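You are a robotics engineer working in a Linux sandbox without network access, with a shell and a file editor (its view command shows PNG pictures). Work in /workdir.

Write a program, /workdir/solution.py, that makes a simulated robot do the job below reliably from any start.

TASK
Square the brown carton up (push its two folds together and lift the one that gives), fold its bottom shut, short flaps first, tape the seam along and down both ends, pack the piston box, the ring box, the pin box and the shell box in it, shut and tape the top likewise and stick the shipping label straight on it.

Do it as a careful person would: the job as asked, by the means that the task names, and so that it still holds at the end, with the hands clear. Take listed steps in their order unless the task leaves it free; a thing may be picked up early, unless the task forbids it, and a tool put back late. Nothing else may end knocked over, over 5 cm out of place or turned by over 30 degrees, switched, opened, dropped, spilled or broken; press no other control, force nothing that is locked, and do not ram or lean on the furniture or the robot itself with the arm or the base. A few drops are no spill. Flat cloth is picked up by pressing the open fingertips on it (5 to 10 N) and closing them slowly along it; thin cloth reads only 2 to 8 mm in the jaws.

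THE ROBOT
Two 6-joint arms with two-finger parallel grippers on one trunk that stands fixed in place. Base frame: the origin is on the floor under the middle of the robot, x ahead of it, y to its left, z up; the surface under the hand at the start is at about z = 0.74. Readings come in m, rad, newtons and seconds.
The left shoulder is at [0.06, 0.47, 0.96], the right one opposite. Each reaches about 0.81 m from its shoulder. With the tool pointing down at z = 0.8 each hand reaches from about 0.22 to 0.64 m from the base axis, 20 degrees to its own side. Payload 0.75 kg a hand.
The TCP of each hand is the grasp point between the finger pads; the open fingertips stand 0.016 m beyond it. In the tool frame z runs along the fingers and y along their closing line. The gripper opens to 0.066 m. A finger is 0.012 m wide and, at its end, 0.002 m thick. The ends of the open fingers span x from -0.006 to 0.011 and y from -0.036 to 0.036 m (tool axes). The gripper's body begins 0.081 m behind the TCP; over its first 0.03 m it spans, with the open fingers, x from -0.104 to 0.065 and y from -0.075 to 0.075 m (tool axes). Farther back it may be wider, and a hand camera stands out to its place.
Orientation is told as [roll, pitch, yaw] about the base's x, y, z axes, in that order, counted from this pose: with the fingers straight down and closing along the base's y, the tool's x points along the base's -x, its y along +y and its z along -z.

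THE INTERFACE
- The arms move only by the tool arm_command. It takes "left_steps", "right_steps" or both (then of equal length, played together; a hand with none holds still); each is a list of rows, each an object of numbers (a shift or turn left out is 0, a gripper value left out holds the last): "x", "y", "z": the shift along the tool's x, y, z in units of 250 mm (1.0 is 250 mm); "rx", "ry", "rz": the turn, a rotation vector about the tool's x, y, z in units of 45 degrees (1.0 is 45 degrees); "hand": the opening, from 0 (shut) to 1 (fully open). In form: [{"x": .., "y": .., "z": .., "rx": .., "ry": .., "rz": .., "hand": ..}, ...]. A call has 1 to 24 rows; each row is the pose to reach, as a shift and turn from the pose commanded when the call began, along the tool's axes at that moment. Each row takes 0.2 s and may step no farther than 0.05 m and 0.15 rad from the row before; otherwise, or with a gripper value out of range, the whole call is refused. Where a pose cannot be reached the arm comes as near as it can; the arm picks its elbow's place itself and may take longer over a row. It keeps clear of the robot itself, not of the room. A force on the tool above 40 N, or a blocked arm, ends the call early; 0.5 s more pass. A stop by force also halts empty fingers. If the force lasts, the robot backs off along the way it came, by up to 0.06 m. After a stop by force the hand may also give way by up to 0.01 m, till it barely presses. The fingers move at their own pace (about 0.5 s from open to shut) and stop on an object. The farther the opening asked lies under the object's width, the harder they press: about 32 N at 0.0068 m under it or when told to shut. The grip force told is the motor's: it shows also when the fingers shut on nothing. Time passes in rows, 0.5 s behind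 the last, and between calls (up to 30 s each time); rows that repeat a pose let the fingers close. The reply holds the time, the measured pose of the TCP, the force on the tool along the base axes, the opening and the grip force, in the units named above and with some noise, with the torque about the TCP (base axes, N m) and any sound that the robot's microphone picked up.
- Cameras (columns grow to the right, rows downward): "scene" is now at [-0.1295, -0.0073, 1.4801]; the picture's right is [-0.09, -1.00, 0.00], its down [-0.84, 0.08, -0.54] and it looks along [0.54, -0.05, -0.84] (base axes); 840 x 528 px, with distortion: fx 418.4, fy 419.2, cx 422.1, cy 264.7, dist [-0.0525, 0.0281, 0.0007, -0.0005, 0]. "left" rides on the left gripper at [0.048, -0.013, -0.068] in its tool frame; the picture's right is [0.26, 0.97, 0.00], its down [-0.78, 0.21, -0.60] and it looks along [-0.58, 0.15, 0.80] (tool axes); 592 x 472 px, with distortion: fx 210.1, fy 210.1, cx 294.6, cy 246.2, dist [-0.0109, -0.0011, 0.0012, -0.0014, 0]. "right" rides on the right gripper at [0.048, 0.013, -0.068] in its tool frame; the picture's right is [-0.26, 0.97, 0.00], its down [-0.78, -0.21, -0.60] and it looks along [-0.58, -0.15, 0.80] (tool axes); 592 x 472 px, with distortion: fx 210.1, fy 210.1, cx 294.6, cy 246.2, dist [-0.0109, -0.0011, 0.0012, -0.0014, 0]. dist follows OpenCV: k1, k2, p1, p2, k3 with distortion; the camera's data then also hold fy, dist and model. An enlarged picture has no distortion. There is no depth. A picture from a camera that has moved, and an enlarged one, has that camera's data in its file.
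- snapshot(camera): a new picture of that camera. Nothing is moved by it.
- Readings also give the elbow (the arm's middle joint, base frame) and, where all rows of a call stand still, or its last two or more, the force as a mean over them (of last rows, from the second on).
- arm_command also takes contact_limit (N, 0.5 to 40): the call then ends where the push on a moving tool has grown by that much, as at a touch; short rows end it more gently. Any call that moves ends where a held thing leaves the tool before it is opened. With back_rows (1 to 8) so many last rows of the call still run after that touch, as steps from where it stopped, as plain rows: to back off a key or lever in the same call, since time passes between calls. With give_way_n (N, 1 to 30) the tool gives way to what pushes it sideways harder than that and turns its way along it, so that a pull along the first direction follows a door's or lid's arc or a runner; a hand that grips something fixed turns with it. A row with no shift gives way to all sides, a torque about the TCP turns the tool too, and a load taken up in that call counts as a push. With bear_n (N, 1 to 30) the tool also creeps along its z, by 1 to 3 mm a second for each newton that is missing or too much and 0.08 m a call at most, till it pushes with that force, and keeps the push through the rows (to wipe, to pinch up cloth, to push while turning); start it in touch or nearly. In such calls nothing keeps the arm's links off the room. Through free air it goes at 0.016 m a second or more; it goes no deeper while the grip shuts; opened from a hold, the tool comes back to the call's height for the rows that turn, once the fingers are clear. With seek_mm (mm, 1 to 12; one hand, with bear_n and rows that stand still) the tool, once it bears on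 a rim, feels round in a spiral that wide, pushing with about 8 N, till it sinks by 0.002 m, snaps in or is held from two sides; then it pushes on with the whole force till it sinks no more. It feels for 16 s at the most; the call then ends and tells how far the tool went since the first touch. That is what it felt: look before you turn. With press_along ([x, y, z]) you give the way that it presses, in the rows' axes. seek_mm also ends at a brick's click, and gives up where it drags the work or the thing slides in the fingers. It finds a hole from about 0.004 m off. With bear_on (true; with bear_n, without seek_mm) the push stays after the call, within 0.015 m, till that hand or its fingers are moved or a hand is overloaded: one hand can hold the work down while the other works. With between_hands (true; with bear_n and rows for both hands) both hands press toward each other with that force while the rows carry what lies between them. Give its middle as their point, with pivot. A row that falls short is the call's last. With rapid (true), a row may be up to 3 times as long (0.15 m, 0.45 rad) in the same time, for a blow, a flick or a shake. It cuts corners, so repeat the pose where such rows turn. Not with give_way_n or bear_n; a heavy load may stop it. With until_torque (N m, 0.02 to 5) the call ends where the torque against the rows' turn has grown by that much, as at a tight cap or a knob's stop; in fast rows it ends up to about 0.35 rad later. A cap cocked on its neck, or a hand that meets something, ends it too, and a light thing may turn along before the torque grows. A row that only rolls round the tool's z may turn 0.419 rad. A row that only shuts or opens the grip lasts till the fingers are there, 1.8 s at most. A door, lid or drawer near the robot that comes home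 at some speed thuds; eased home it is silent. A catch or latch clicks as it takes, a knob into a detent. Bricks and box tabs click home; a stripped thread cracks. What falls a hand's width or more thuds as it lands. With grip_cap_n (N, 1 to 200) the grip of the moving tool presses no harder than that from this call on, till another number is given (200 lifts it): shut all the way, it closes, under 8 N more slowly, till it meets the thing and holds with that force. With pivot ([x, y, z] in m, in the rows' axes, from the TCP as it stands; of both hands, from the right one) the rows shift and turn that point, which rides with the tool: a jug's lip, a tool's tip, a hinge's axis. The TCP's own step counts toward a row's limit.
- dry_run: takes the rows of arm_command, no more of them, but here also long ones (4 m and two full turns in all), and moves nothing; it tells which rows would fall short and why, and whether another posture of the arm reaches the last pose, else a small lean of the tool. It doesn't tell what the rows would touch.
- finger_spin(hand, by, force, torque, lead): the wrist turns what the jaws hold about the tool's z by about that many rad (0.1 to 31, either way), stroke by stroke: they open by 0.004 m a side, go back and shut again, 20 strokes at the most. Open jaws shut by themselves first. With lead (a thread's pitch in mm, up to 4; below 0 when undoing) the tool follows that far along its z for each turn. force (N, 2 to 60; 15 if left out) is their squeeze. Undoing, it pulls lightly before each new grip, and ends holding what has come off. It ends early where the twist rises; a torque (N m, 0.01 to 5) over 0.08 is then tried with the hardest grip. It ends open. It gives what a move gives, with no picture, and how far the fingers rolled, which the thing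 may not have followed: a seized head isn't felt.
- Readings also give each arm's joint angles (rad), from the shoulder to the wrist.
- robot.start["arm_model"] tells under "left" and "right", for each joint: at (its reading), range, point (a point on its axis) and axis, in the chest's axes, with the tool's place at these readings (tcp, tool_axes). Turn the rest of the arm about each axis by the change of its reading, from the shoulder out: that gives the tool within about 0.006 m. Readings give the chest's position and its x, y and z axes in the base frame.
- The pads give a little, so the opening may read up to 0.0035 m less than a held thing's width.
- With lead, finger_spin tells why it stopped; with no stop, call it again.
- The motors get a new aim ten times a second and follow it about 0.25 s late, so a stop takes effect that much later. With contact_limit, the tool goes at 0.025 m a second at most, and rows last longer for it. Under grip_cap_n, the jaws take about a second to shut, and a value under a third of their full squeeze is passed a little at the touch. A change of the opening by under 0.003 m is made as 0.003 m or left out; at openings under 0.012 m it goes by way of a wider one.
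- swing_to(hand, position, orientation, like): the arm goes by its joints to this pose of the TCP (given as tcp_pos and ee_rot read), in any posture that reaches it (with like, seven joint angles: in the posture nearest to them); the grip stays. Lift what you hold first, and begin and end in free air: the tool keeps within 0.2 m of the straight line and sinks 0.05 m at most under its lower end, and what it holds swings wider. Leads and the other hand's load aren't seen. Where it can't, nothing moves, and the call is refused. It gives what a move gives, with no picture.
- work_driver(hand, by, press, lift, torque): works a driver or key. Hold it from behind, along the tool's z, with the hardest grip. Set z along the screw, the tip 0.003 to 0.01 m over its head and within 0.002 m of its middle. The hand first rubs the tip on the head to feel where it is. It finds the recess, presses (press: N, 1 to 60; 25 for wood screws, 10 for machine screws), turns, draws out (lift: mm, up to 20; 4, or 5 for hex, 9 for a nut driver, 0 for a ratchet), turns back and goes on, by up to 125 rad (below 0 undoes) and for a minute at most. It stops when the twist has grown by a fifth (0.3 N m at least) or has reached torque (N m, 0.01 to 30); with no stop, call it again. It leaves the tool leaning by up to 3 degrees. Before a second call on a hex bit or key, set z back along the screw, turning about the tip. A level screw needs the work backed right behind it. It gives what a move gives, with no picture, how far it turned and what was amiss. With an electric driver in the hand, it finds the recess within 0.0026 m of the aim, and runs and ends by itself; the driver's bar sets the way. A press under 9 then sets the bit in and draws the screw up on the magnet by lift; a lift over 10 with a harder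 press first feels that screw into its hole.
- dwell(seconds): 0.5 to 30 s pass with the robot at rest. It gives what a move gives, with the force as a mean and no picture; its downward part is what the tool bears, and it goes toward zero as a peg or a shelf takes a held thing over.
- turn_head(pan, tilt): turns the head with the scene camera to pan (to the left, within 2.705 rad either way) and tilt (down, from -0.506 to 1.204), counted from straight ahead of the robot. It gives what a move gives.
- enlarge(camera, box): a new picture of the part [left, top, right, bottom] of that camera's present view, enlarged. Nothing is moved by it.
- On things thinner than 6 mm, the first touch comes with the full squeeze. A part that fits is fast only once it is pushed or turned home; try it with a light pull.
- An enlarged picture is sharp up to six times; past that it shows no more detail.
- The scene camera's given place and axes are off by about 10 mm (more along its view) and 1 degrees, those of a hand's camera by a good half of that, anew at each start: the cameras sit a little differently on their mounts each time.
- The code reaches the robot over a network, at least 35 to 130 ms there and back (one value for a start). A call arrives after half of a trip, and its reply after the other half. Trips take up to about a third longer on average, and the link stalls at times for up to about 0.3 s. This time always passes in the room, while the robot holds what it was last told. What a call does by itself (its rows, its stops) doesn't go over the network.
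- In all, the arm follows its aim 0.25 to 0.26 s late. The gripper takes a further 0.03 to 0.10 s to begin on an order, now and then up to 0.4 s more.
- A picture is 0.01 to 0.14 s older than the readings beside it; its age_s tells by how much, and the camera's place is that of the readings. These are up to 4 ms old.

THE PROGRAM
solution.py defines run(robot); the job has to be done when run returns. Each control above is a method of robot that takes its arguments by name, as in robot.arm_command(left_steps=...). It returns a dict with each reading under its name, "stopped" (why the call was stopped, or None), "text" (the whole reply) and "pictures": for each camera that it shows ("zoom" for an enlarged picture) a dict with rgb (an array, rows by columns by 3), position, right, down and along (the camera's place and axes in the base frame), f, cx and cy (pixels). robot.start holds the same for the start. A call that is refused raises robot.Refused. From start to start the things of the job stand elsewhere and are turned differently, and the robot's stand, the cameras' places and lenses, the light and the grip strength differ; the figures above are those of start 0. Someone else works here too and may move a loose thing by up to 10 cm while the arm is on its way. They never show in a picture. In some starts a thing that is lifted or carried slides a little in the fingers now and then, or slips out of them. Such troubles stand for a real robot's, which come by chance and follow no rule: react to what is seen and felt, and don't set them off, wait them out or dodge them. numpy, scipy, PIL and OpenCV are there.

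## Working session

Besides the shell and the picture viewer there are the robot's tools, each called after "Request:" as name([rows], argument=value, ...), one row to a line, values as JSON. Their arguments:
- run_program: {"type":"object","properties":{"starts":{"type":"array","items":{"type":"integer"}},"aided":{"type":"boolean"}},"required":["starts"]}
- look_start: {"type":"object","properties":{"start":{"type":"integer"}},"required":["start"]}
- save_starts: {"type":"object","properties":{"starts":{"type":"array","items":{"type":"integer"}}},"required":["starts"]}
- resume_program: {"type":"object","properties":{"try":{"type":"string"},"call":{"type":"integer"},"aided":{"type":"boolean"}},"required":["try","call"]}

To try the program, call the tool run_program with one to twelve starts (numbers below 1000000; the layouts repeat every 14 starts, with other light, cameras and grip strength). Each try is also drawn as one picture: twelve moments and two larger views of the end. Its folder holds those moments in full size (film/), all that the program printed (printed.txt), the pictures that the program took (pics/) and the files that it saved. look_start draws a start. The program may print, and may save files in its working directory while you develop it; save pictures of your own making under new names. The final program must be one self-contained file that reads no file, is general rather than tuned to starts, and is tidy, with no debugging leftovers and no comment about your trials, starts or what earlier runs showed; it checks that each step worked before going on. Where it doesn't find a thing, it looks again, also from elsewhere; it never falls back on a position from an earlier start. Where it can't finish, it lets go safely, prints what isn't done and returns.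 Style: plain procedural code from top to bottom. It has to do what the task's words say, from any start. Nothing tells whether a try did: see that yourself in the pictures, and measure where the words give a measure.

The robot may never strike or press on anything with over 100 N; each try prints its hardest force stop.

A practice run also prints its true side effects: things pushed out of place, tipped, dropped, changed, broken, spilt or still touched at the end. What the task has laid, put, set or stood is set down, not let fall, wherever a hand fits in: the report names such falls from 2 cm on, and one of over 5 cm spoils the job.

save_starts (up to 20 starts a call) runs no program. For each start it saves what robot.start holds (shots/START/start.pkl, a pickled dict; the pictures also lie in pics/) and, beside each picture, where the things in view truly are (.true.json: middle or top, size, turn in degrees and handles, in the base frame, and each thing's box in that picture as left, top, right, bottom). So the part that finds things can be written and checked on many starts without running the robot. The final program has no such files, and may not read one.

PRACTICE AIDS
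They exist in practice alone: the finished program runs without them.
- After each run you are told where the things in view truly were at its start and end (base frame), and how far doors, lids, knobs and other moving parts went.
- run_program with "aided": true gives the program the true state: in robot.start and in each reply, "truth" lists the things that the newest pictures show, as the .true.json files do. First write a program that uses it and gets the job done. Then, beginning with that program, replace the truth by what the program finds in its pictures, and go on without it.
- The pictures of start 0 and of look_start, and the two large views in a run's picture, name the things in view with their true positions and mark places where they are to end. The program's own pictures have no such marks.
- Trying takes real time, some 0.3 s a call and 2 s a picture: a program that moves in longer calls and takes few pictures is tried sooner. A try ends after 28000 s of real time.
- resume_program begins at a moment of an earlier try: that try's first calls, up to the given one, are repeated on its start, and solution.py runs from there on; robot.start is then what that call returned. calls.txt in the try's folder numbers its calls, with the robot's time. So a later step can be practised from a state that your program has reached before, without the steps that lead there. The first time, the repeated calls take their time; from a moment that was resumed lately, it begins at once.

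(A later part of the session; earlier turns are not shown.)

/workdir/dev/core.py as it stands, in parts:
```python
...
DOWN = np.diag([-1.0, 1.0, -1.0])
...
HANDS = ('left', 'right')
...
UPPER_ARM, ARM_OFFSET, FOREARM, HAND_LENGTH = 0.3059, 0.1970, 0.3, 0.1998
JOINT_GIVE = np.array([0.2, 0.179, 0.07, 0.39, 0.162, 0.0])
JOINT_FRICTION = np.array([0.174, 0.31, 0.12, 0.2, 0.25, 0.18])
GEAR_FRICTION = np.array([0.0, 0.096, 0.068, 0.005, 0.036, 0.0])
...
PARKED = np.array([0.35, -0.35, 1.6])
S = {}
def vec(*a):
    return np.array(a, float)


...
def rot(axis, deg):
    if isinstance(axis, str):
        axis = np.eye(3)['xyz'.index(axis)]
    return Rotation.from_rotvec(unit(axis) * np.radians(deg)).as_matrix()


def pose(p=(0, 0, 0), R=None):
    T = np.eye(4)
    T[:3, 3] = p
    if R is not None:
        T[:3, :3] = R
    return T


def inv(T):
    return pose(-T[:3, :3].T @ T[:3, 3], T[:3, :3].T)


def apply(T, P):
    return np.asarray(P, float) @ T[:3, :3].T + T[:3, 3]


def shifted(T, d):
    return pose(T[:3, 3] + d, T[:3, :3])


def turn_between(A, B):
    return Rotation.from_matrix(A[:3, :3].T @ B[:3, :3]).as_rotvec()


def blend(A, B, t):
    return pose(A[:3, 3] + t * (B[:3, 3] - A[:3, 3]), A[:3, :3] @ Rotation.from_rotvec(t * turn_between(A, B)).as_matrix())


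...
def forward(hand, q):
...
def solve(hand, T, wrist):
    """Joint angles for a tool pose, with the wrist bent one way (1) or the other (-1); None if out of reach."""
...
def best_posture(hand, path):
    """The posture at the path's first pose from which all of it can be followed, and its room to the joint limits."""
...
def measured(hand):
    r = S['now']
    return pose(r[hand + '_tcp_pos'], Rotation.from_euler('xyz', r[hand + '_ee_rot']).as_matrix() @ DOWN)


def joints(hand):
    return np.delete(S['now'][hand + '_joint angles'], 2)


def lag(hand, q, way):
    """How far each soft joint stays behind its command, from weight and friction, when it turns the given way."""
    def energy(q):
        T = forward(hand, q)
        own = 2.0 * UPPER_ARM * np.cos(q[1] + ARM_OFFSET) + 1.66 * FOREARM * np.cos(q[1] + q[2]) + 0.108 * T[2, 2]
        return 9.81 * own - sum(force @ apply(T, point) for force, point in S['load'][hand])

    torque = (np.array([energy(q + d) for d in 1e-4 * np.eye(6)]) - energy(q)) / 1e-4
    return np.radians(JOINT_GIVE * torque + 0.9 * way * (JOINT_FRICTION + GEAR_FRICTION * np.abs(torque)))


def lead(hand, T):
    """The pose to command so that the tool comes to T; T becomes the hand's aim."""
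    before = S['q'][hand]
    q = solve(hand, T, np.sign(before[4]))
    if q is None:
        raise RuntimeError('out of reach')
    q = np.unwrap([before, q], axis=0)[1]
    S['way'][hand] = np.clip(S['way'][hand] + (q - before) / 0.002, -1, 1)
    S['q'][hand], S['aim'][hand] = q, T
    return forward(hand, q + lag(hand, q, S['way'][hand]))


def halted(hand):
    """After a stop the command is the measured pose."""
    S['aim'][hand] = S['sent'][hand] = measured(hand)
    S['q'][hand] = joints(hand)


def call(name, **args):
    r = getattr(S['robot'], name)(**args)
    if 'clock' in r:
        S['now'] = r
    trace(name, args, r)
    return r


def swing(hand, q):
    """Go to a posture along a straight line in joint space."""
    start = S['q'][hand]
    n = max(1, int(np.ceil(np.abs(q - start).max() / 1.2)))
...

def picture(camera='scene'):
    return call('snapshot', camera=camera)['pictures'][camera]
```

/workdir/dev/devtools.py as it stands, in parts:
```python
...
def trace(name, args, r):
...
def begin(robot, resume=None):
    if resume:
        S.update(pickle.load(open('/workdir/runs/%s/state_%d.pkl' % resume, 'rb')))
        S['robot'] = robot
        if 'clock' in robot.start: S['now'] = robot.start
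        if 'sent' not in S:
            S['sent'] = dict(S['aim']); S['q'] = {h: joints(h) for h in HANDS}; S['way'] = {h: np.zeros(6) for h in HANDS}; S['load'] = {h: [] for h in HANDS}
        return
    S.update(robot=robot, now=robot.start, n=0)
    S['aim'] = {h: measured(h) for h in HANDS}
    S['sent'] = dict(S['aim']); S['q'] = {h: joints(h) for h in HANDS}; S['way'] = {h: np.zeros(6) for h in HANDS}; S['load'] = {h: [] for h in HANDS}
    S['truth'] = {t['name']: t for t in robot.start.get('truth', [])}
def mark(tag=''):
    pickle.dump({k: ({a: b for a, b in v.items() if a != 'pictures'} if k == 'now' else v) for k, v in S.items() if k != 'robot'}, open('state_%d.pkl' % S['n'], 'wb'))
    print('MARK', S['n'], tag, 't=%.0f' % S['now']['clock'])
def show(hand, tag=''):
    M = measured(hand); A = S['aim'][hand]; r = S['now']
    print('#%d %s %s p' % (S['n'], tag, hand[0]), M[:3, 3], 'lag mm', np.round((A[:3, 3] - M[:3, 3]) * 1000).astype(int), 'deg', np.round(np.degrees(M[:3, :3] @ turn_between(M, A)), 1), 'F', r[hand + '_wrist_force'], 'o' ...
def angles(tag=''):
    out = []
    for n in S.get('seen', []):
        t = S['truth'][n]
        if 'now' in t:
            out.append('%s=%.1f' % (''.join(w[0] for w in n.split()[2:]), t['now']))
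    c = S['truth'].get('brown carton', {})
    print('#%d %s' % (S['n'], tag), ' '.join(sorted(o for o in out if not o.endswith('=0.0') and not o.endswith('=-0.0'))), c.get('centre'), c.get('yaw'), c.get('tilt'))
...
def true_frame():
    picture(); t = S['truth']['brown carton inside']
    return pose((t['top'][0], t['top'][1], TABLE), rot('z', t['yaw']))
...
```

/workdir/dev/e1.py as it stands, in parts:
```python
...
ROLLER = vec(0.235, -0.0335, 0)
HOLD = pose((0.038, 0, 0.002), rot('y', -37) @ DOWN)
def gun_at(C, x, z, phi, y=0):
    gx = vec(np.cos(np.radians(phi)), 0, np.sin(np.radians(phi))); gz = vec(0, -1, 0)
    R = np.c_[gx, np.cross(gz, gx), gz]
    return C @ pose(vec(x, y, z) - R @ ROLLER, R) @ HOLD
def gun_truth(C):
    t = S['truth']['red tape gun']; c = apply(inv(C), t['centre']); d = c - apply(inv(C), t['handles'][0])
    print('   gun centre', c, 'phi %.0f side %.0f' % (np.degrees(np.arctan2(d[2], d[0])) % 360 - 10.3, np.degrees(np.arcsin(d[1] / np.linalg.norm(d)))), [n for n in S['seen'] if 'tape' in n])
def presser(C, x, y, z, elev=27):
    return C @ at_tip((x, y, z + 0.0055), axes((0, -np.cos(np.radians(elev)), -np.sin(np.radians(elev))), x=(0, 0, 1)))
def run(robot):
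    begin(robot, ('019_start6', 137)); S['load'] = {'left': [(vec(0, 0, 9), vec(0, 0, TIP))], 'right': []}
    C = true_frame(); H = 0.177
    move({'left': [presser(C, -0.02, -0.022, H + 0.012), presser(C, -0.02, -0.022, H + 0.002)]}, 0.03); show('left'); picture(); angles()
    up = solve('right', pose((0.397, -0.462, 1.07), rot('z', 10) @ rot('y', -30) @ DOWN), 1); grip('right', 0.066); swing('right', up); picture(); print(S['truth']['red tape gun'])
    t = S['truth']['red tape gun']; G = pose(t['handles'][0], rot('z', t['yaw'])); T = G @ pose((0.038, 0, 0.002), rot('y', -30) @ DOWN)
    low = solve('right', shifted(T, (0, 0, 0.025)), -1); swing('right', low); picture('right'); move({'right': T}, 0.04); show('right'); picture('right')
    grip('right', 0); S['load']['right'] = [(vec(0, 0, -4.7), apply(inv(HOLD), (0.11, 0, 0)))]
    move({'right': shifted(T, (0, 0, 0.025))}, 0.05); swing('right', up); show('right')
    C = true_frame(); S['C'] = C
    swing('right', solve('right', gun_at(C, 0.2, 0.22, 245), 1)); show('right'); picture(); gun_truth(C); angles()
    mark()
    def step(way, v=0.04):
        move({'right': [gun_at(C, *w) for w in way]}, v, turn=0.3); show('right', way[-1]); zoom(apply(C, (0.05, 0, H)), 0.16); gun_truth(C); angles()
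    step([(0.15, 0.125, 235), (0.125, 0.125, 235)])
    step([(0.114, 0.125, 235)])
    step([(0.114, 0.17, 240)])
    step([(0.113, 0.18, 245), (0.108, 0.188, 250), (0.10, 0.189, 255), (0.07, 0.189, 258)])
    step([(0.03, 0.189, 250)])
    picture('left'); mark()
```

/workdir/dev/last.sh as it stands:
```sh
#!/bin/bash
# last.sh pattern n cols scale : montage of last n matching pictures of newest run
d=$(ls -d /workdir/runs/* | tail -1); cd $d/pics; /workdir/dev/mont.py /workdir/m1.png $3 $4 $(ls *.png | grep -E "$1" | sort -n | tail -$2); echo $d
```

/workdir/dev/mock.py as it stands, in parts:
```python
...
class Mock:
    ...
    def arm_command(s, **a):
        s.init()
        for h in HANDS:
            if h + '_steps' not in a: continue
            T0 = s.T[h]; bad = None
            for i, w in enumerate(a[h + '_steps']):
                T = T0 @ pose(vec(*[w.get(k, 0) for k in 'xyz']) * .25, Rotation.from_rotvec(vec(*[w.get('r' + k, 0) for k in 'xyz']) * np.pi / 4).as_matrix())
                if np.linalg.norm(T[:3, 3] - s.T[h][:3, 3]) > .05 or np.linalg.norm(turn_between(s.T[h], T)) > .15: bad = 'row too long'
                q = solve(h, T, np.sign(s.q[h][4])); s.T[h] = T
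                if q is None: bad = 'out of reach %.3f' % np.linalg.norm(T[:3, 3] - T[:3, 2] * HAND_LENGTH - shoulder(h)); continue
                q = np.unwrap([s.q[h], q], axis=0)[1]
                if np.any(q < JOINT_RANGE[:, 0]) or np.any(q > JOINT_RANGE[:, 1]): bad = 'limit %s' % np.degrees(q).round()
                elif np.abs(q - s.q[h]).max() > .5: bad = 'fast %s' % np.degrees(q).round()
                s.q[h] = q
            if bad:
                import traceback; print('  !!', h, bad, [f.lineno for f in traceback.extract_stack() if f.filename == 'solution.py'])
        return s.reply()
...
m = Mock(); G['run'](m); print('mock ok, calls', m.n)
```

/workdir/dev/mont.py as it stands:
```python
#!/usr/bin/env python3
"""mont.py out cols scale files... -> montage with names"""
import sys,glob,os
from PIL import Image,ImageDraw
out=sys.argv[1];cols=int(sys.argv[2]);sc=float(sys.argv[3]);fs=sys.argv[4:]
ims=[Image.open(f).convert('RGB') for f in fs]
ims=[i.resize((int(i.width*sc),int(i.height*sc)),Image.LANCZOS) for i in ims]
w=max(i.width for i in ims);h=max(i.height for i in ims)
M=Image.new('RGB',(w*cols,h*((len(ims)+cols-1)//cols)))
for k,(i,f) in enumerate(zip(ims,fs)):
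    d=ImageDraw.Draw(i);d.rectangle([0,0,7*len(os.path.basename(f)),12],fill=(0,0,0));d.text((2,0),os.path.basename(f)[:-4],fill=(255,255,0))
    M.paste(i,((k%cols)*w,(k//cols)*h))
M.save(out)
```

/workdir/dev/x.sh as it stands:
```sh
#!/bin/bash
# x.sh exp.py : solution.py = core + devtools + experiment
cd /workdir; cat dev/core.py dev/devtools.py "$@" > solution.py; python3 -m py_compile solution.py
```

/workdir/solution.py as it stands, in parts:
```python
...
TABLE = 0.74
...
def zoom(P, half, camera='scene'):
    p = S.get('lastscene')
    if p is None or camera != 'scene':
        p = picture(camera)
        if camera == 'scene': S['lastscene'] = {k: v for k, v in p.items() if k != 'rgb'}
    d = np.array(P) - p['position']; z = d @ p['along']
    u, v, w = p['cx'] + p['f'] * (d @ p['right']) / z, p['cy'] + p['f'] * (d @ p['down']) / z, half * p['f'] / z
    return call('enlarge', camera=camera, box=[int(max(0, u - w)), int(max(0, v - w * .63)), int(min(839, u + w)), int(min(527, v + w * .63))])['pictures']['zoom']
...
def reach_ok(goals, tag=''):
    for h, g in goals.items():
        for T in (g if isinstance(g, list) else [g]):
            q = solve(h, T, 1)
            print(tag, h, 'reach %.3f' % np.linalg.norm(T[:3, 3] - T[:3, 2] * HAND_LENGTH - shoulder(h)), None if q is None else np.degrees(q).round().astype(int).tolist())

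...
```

```bash
cd /workdir; python3 - <<'E'
s=open('dev/core.py').read()
a=s.index('def lag'); b=s.index('def picture')
s=s[:a]+'''def lag(hand, q, way):
    """How far each soft joint stays behind its command, from weight and friction, when it turns the given way."""
    mass, centre = S['load'][hand]

    def energy(q):
        T = forward(hand, q)
        own = 2.0 * UPPER_ARM * np.cos(q[1] + ARM_OFFSET) + 1.66 * FOREARM * np.cos(q[1] + q[2]) + 0.108 * T[2, 2]
        return 9.81 * vec(own, mass * apply(T, centre)[2])

    own, load = ((np.array([energy(q + d) for d in 1e-4 * np.eye(6)]) - energy(q)) / 1e-4).T
    return np.radians(OWN_SAG * own + LOAD_SAG * load + 0.9 * way * (JOINT_FRICTION + GEAR_FRICTION * np.abs(own + load)))


def lead(hand, q):
    """The pose to command so that the arm comes to the posture q, which becomes its aim."""
    S['way'][hand] = np.clip(S['way'][hand] + (q - S['q'][hand]) / 0.002, -1, 1)
    S['q'][hand], S['aim'][hand] = q, forward(hand, q)
    return forward(hand, q + lag(hand, q, S['way'][hand]))


def halted():
    """After a stop the command of each arm is its measured pose."""
    for hand in HANDS:
        S['aim'][hand] = S['sent'][hand] = measured(hand)
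        S['q'][hand] = joints(hand)


def call(name, **args):
    r = getattr(S['robot'], name)(**args)
    if 'clock' in r:
        S['now'] = r
    trace(name, args, r)
    return r


def play(paths, grips=None, **options):
    """Lead the arms through rows of postures, 24 to a call. Returns why they stopped, or None."""
    rows = {hand: [] for hand in paths}
    last = {hand: S['sent'][hand] for hand in paths}
    for i in range(len(next(iter(paths.values())))):
        to = {hand: lead(hand, path[i]) for hand, path in paths.items()}
        n = max(1, int(np.ceil(max(steps(last[h], to[h], 0.24, 0.72) for h in paths))))
        for hand in paths:
            rows[hand] += [blend(last[hand], to[hand], (k + 1) / n) for k in range(n)]
        last = to
    for a in range(0, len(next(iter(rows.values()))), 24):
        args = {}
        for hand in paths:
            args[hand + '_steps'] = []
            for T in rows[hand][a:a + 24]:
                d = inv(S['sent'][hand]) @ T
                row = dict(zip(('x', 'y', 'z'), (d[:3, 3] / 0.25).tolist()))
                row.update(zip(('rx', 'ry', 'rz'), (turn_between(np.eye(4), d) / (np.pi / 4)).tolist()))
                if grips and hand in grips:
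                    row['hand'] = float(np.clip(grips[hand] / 0.066, 0, 1))
                args[hand + '_steps'].append(row)
            S['sent'][hand] = T
        stopped = call('arm_command', **args, **options)['stopped']
        if stopped:
            halted()
            return stopped
    return None


def steps(A, B, speed, turn):
    return max(np.linalg.norm(B[:3, 3] - A[:3, 3]) / speed, np.linalg.norm(turn_between(A, B)) / turn) / 0.2


def move(goals, speed=0.15, grips=None, turn=0.5, **options):
    """Straight moves through the given poses, all hands in step."""
    goals = {h: (g if isinstance(g, list) else [g]) for h, g in goals.items()}
    last = {h: S['aim'][h] for h in goals}
    paths = {h: [S['q'][h]] for h in goals}
    for i in range(max(len(g) for g in goals.values())):
        to = {h: g[min(i, len(g) - 1)] for h, g in goals.items()}
        n = max(1, int(np.ceil(max(steps(last[h], to[h], speed, turn) for h in goals))))
        for h, path in paths.items():
            for k in range(n):
                q = solve(h, blend(last[h], to[h], (k + 1) / n), np.sign(path[-1][4]))
                if q is None:
                    raise RuntimeError('out of reach')
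                path.append(np.unwrap([path[-1], q], axis=0)[1])
        last = to
    return play({h: path[1:] for h, path in paths.items()}, grips, **options)


def swing(goals, speed=0.2, grips=None):
    """Move through the given postures along straight lines in joint space, all hands in step."""
    paths = {}
    for hand, postures in goals.items():
        path = [S['q'][hand]]
        for q in np.atleast_2d(postures):
            line = np.linspace(path[-1], q, 7)
            n = sum(steps(forward(hand, a), forward(hand, b), speed, 0.62) for a, b in zip(line, line[1:]))
            n = max(1, int(np.ceil(max(n, np.abs(q - path[-1]).max() / 0.16))))
            path += list(np.linspace(path[-1], q, n + 1)[1:])
        paths[hand] = path[1:]
    n = max(len(path) for path in paths.values())
    return play({h: path + [path[-1]] * (n - len(path)) for h, path in paths.items()}, grips)


def anchor(hand):
    """Tell the arm its aim in absolute terms, since rows only count from the last command."""
    T = lead(hand, S['q'][hand])
    call('swing_to', hand=hand, position=T[:3, 3].tolist(), like=np.insert(S['q'][hand], 2, 0.0).tolist(),
         orientation=Rotation.from_matrix(T[:3, :3] @ DOWN).as_euler('xyz').tolist())
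    S['sent'][hand] = T


def park(*hands):
    swing({hand: np.r_[PARKED, S['q'][hand][3:]] for hand in hands})


def goto(paths, grips=None):
    """Bring each hand to the first pose of its path, by way of its parking place if the wrist has far to turn."""
    goals = {}
    for hand, path in paths.items():
        q, room = best_posture(hand, path)
        if room < 0:
            raise RuntimeError('out of reach %s %.2f' % (hand, room))
        now = S['q'][hand]
        goals[hand] = [np.r_[PARKED, now[3:]], np.r_[PARKED, q[3:]], q] if np.abs(q - now)[3:].max() > 0.8 else [q]
    return swing(goals, grips=grips)


def grip(hand, width, rows=2, **options):
    return play({hand: [S['q'][hand]] * rows}, {hand: width}, **options)


'''+s[b:]
s=s.replace("JOINT_GIVE = np.array([0.2, 0.179, 0.07, 0.39, 0.162, 0.0])","OWN_SAG = np.array([0.0, 0.179, 0.07, 0.39, 0.162, 0.0])\nLOAD_SAG = np.array([0.0, 0.25, 0.25, 0.5, 0.35, 0.5])")
open('dev/core.py','w').write(s)
s=open('dev/devtools.py').read()
s=s.replace("{h: [] for h in HANDS}","{h: (0, np.zeros(3)) for h in HANDS}")
s=s.replace("'o', r[hand + '_opening'], r[hand + '_grasp_force'])","'o', r[hand + '_opening'], r[hand + '_grasp_force'], 'WRONG BRANCH' if np.abs(joints(hand) - S['q'][hand]).max() > 0.5 else '')")
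open('dev/devtools.py','w').write(s)
s=open('dev/mock.py').read()
s=s.replace("q = solve(h, T, np.sign(s.q[h][4])); s.T[h] = T","q = solve(h, T, 1); s.T[h] = T\n                if q is not None: q = min([np.unwrap([s.q[h], solve(h, T, k)], axis=0)[1] for k in (1, -1)], key=lambda c: np.abs(c - s.q[h]).sum())")
open('dev/mock.py','w').write(s)
s=open('dev/e1.py').read()
a=s.index("def run"); b=s.index("    def step")
s=s[:a]+"""def run(robot):
    begin(robot, ('019_start6', 137)); S['load'] = {h: (0, np.zeros(3)) for h in HANDS}
    C = true_frame(); H = 0.177
    move({'left': [presser(C, -0.02, -0.020, H + 0.003), presser(C, -0.02, -0.020, H - 0.012)]}, 0.03); show('left'); picture(); angles()
    move({'left': presser(C, -0.02, -0.020, H - 0.024)}, 0.03); show('left'); picture(); angles()
    up = solve('right', pose((0.397, -0.462, 1.07), rot('z', 10) @ rot('y', -30) @ DOWN), 1); swing({'right': up}, grips={'right': 0.066}); picture()
    t = S['truth']['red tape gun']; G = pose(t['handles'][0], rot('z', t['yaw'])); T = G @ pose((0.038, 0, 0.002), rot('y', -30) @ DOWN)
    low = solve('right', shifted(T, (0, 0, 0.025)), -1); swing({'right': low}); show('right'); picture('right'); move({'right': T}, 0.04); show('right'); picture('right')
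    grip('right', 0); S['load']['right'] = (0.48, apply(inv(HOLD), (0.11, 0, 0)))
    swing({'right': [low, up]}, 0.1); show('right')
    C = true_frame(); S['C'] = C
    swing({'right': solve('right', gun_at(C, 0.2, 0.22, 245), 1)}, 0.15); show('right'); picture(); gun_truth(C); angles()
    mark()
"""+s[b:]
s=s.replace("(0.114, 0.125, 235)","(0.112, 0.125, 235)").replace("(0.108, 0.188, 250), (0.10, 0.189, 255), (0.07, 0.189, 258)","(0.108, 0.184, 250), (0.10, 0.183, 255), (0.07, 0.18, 258)").replace("(0.03, 0.189, 250)","(0.03, 0.18, 250)")
open('dev/e1.py','w').write(s)
E
dev/x.sh dev/e1.py; dev/mock.py | grep -v "gun centre"
```

```text
mock ok, calls 15
```

Request:
resume_program(try="019_start6", call=137, aided=true)

```text
start 6: the program ran to its end; ended at 207 s after 29 calls; force stops 0; side effects: pk carton front bottom is still touched; pk gun is still touched; pk carton back bottom is still touched; pk gun does not stay where it was left; picture: runs/021_start6/film.png
truly, at the start (base frame, m): brown carton middle [0.415, 0.035, 0.742], turned -90.0 degrees; piston box middle [0.56, 0.275, 0.766], turned -33.0 degrees; brown carton inside top [0.37, 0.035, 0.818], turned -90.0 degrees; ring box middle [0.335, 0.339, 0.75], turned -177.0 degrees; pin box middle [0.611, 0.187, 0.752], turned -18.0 degrees; shell box middle [0.448, 0.37, 0.754], turned -120.0 degrees; shipping label middle [0.615, -0.31, 0.815], turned -90.0 degrees; brown carton back bottom flap middle [0.326, -0.115, 0.751], turned to 0.0 degrees (shut 90.0, open 0.0); brown carton back wall middle [0.415, -0.115, 0.751], turned to 178.0 degrees (shut 90.0, open 0.0); brown carton front bottom flap middle [0.326, 0.035, 0.742], turned to 0.0 degrees (shut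 90.0, open 0.0); brown carton left bottom flap middle [0.33, 0.065, 0.748], turned to 0.0 degrees (shut 90.0, open 0.0); brown carton left wall middle [0.415, 0.065, 0.748], turned to 2.0 degrees (shut 90.0, open 0.0); brown carton back top flap middle [0.504, -0.115, 0.751], turned to 0.0 degrees (shut 90.0, open 0.0); brown carton front top flap middle [0.504, 0.035, 0.742], turned to 0.0 degrees (shut 90.0, open 0.0); brown carton left top flap middle [0.5, 0.065, 0.748], turned to 0.0 degrees (shut 90.0, open 0.0); label feeder middle [0.641, -0.31, 0.777], turned -90.0 degrees
truly, at the end (base frame, m): brown carton middle [0.274, -0.052, 0.866], turned -40.0 degrees; piston box middle [0.56, 0.275, 0.766], turned -33.0 degrees; brown carton inside top [0.324, 0.006, 0.911], turned -40.0 degrees; ring box middle [0.335, 0.339, 0.75], turned -177.0 degrees; pin box middle [0.611, 0.187, 0.752], turned -18.0 degrees; shell box middle [0.448, 0.37, 0.754], turned -120.0 degrees; shipping label middle [0.615, -0.31, 0.815], turned -90.0 degrees; brown carton front bottom flap middle [0.299, -0.023, 0.919], turned to 87.0 degrees (shut 90.0, open 0.0); brown carton back bottom flap middle [0.354, 0.032, 0.919], turned to 86.4 degrees (shut 90.0, open 0.0); brown carton right bottom flap middle [0.38, -0.039, 0.911], turned to 94.0 degrees (shut 90.0, open 0.0); red tape gun middle [0.464, -0.128, 1.04], turned 116.0 degrees; brown carton left bottom flap middle [0.273, 0.048, 0.908], turned to 97.4 degrees (shut 90.0, open 0.0); brown carton back wall middle [0.378, 0.061, 0.866], turned to 92.6 degrees (shut 90.0, open 0.0); brown carton right wall middle [0.408, -0.065, 0.866], turned to 87.4 degrees (shut 90.0, open 0.0); brown carton left wall middle [0.245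, 0.074, 0.866], turned to 87.4 degrees (shut 90.0, open 0.0); brown carton front top flap middle [0.274, -0.052, 0.778], turned to 1.1 degrees (shut 90.0, open 0.0)
truly, parts that move: brown carton back bottom flap turns from 90 (shut) to 0 (open) degrees: 0 at the start, 0 to 86.4 on the way, 86.4 at the end; brown carton back wall turns from 90 (shut) to 0 (open) degrees: 178 at the start, 90.7 to 178 on the way, 92.6 at the end; brown carton front bottom flap turns from 90 (shut) to 0 (open) degrees: 0 at the start, 0 to 87 on the way, 87 at the end; brown carton left bottom flap turns from 90 (shut) to 0 (open) degrees: 0 at the start, 0 to 97.5 on the way, 97.4 at the end; brown carton left wall turns from 90 (shut) to 0 (open) degrees: 2 at the start, 2 to 89.3 on the way, 87.4 at the end; brown carton back top flap turns from 90 (shut) to 0 (open) degrees: 0 at the start, -0.6 to 0 on the way, -0.3 at the end; brown carton front top flap turns from 90 (shut) to 0 (open) degrees: 0 at the start, 0 to 4 on the way, 1.1 at the end; brown carton left top flap turns from 90 (shut) to 0 (open) degrees: 0 at the start, 0 to 0 on the way, -0 at the end
 deg [ 2.9  0.5 -0.6] F [-0.7, 1.7, 8.8] o 0.0 19.9 
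#140  bbf=72.6 btf=-0.5 bw=92.6 fbf=72.6 ftf=2.6 lbf=97.5 lw=87.4 rbf=96.9 [0.299, -0.079, 0.866] -44.0 90
#141  l p [ 0.338 -0.012  0.934] lag mm [ -3   5 -28] deg [ 2.9  0.5 -0.5] F [0.3, 2.0, 7.9] o 0.0 20.3 
#142  bbf=81.9 bw=92.6 fbf=82.0 ftf=2.5 lbf=97.5 lw=87.4 rbf=96.9 [0.299, -0.079, 0.866] -44.0 90
#146  r p [ 0.387 -0.452  0.8  ] lag mm [-3 -3 -4] deg [-0.   0.2 -0.1] F [1.4, 0.9, 2.1] o 0.0657 0.1 
#148  r p [ 0.387 -0.454  0.773] lag mm [-3 -1 -2] deg [ 0.1  0.5 -0.1] F [0.9, 0.1, 2.2] o 0.0657 0.1 
#151  r p [ 0.397 -0.464  1.07 ] lag mm [0 2 0] deg [ 0. -0. -0.] F [1.6, -0.2, -8.5] o 0.0218 27.8 
#154  r p [ 0.575 -0.243  1.126] lag mm [ 1  1 -2] deg [ 0.3  0.4 -0.2] F [-6.9, -1.6, -6.3] o 0.0218 27.8 
   gun centre [0.304 0.002 0.33 ] phi 242 side 4 ['red tape gun']
#155  bbf=85.1 bw=92.6 fbf=85.4 ftf=2.3 lbf=97.5 lw=87.4 rbf=96.8 [0.299, -0.079, 0.866] -44.0 90
MARK 155  t=194
#156 (0.125, 0.125, 235) r p [ 0.545 -0.212  1.009] lag mm [-3  3 -1] deg [0.5 1.  0.1] F [7.2, 0.4, -5.1] o 0.0218 27.9 
   gun centre [0.25  0.004 0.216] phi 233 side 4 ['red tape gun']
#157  bbf=85.4 bw=92.6 fbf=85.9 ftf=2.3 lbf=97.5 lw=87.4 rbf=96.8 rw=87.4 [0.299, -0.079, 0.866] -44.0 90
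  #158 heard: rip
#158 (0.112, 0.125, 235) r p [ 0.539 -0.209  1.009] lag mm [-7 10 -2] deg [1.1 2.1 0.1] F [10.8, -2.0, -4.6] o 0.0218 27.8 
   gun centre [0.247 0.002 0.215] phi 235 side 4 ['red tape gun']
#159  bbf=85.6 bw=92.6 fbf=86.0 ftf=2.3 lbf=97.5 lw=87.4 rbf=96.8 rw=87.4 [0.299, -0.079, 0.866] -44.0 90
#160 (0.114, 0.17, 240) r p [ 0.529 -0.198  1.064] lag mm [-5  6 -1] deg [ 1.   1.8 -0.1] F [2.7, -1.2, -7.6] o 0.0218 28.0 
   gun centre [0.237 0.004 0.268] phi 241 side 4 ['red tape gun']
#161  bbf=85.7 bw=92.6 fbf=86.2 ftf=2.3 lbf=97.5 lw=87.4 rbf=96.8 rw=87.4 [0.299, -0.079, 0.866] -44.0 90
#162 (0.07, 0.18, 258) r p [ 0.464 -0.136  1.121] lag mm [-10  11 -16] deg [ 1.   4.5 -0.2] F [10.5, -1.9, 3.3] o 0.0238 27.9 
   gun centre [0.173 0.003 0.323] phi 267 side 5 ['red tape gun']
#163  bbf=86.1 bw=90.7 fbf=86.6 ftf=2.3 lbf=97.4 lw=89.3 rbf=94.0 rw=89.3 [0.299, -0.079, 0.866] -44.0 90
  #164 heard: snap, rip
#164 (0.03, 0.18, 250) r p [ 0.453 -0.126  1.099] lag mm [-10  12  -6] deg [1.4 3.3 0.2] F [4.4, -2.5, -1.8] o 0.0248 27.4 
   gun centre [0.154 0.002 0.3  ] phi 262 side 4 ['red tape gun']
#165  bbf=86.4 bw=92.6 fbf=87.0 ftf=1.1 lbf=97.4 lw=87.4 rbf=94.0 rw=87.4 [0.274, -0.052, 0.866] -40.0 90
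MARK 166  t=207
```

```bash
cd /workdir; dev/last.sh 'zoom|left' 6 3 0.72
```

```text
/workdir/runs/021_start6
```

View /workdir/m1.png

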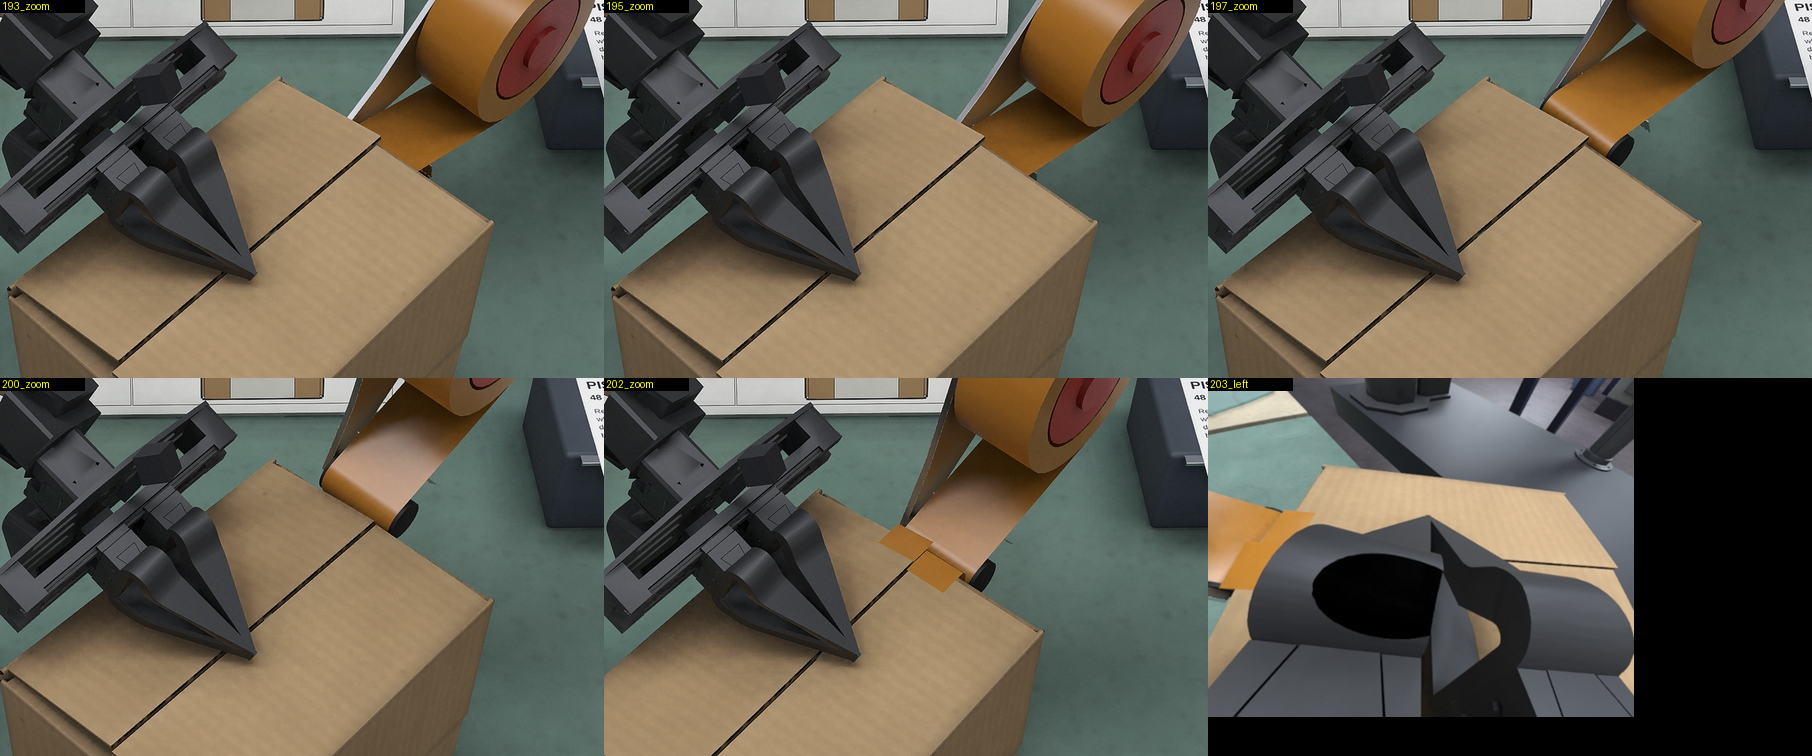

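```bash
cd /workdir
python3 - <<'E'
s=open('dev/e1.py').read()
a=s.index("def run")
s=s[:a].replace("HOLD = pose((0.038, 0, 0.002), rot('y', -37) @ DOWN)","def hold(b): return pose((0.038, 0, 0.002), rot('y', -b) @ rot('z', 180) @ DOWN)\nHOLD = hold(62)")+"""def run(robot):
    begin(robot, ('019_start6', 137)); S['load'] = {h: (0, np.zeros(3)) for h in HANDS}
    C = true_frame(); H = 0.177
    move({'left': [presser(C, -0.02, -0.018, H + 0.003), presser(C, -0.02, -0.016, H - 0.04)]}, 0.03); show('left'); picture(); angles()
    t = S['truth']['red tape gun']; G = pose(t['handles'][0], rot('z', t['yaw'] + 12))
    E = pose((0.245, -0.0335, -0.029))
    arc = [G @ E @ pose(R=rot('y', a)) @ inv(E) @ hold(a) for a in np.linspace(0, 66, 7)]
    over = shifted(arc[0], (0, 0, 0.15))
    goto({'right': [over] + arc}, {'right': 0.066}); show('right'); picture('right')
    move({'right': arc[0]}, 0.06); show('right'); picture('right')
    grip('right', 0); S['load']['right'] = (0.3, np.zeros(3))
    move({'right': arc[1:]}, 0.08); show('right'); zoom((0.5, -0.44, 0.87), 0.22); print(S['truth']['red tape gun'])
    S['load']['right'] = (0.48, apply(inv(HOLD), (0.11, 0, 0)))
    T = shifted(arc[-1], (0, 0, 0.06)); move({'right': [T, pose(T[:3, 3], rot('y', -20) @ T[:3, :3])]}); show('right'); zoom((0.5, -0.44, 0.93), 0.22); print(S['truth']['red tape gun']); picture('right')
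    C = true_frame(); S['C'] = C
    swing({'right': solve('right', gun_at(C, 0.19, 0.2, 260), 1)}, 0.15); show('right'); picture(); gun_truth(C); angles(); picture('right')
    mark()
"""
open('dev/e1.py','w').write(s)
E
dev/x.sh dev/e1.py; dev/mock.py | grep -v "gun"; python3 - <<'E'
exec(open('/workdir/solution.py').read())
for c,yaw in (((0.351,-0.023),-44),((0.35,-0.06),-40),((0.35,-0.06),-30)):
  C = pose((*c, TABLE), rot('z', yaw)); print(c,yaw)
  for H in (0.177,):
    reach_ok({'right':[gun_at(C,*w) for w in [(0.19,H+.03,260),(0.12,H-.05,255),(0.11,H+.01,280),(0.0,H+.012,290),(-0.1,H+.012,305),(-0.12,H-.05,325),(-0.12,H-.05,350)]]},'tape')
E
```

```text
mock ok, calls 9
(0.351, -0.023) -44
tape right reach 0.583 [22, 26, 43, 19, 88, -18]
tape right reach 0.522 [27, 19, 72, 24, 67, -20]
tape right reach 0.547 [49, 15, 62, -11, 75, 1]
tape right reach 0.576 [71, 26, 47, -28, 87, 16]
tape right reach 0.648 None
tape right reach 0.681 None
tape right reach 0.723 None
(0.35, -0.06) -40
tape right reach 0.588 [19, 29, 39, 22, 92, -24]
tape right reach 0.523 [23, 19, 72, 26, 71, -28]
tape right reach 0.530 [45, 10, 69, -7, 72, -7]
tape right reach 0.541 [69, 14, 65, -26, 79, 14]
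tape right reach 0.598 [89, 40, 29, -45, 102, 17]
tape right reach 0.622 None
tape right reach 0.662 None
(0.35, -0.06) -30
tape right reach 0.630 None
tape right reach 0.564 [24, 30, 54, 28, 81, -33]
tape right reach 0.543 [43, 14, 64, -1, 73, -20]
tape right reach 0.525 [67, 10, 71, -22, 73, 4]
tape right reach 0.555 [91, 23, 59, -43, 88, 20]
tape right reach 0.562 [102, 42, 55, -59, 94, 29]
tape right reach 0.594 [107, 67, 34, -77, 106, 19]
```

```bash
cd /workdir && ls && ls runs dev && wc -l dev/*.py
```

```text
__pycache__
dev
m1.png
m2.png
pics
runs
shots
solution.py
start0
dev:
cam.py
chk.py
core.py
devtools.py
e1.py
e2.py
fric.py
last.sh
mock.py
mont.py
plan.py
x.sh

runs:
002_start6
003_start6
004_start6
005_start6
006_start6
007_start6
008_start6
009_start6
010_start6
011_start6
012_start6
013_start6
014_start6
015_start6
016_start6
017_start6
018_start3
018_start6
019_start6
020_start6
021_start6
   41 dev/cam.py
    1 dev/chk.py
  258 dev/core.py
   69 dev/devtools.py
   46 dev/e1.py
   19 dev/e2.py
   44 dev/fric.py
   47 dev/mock.py
   13 dev/mont.py
   25 dev/plan.py
  563 total
```

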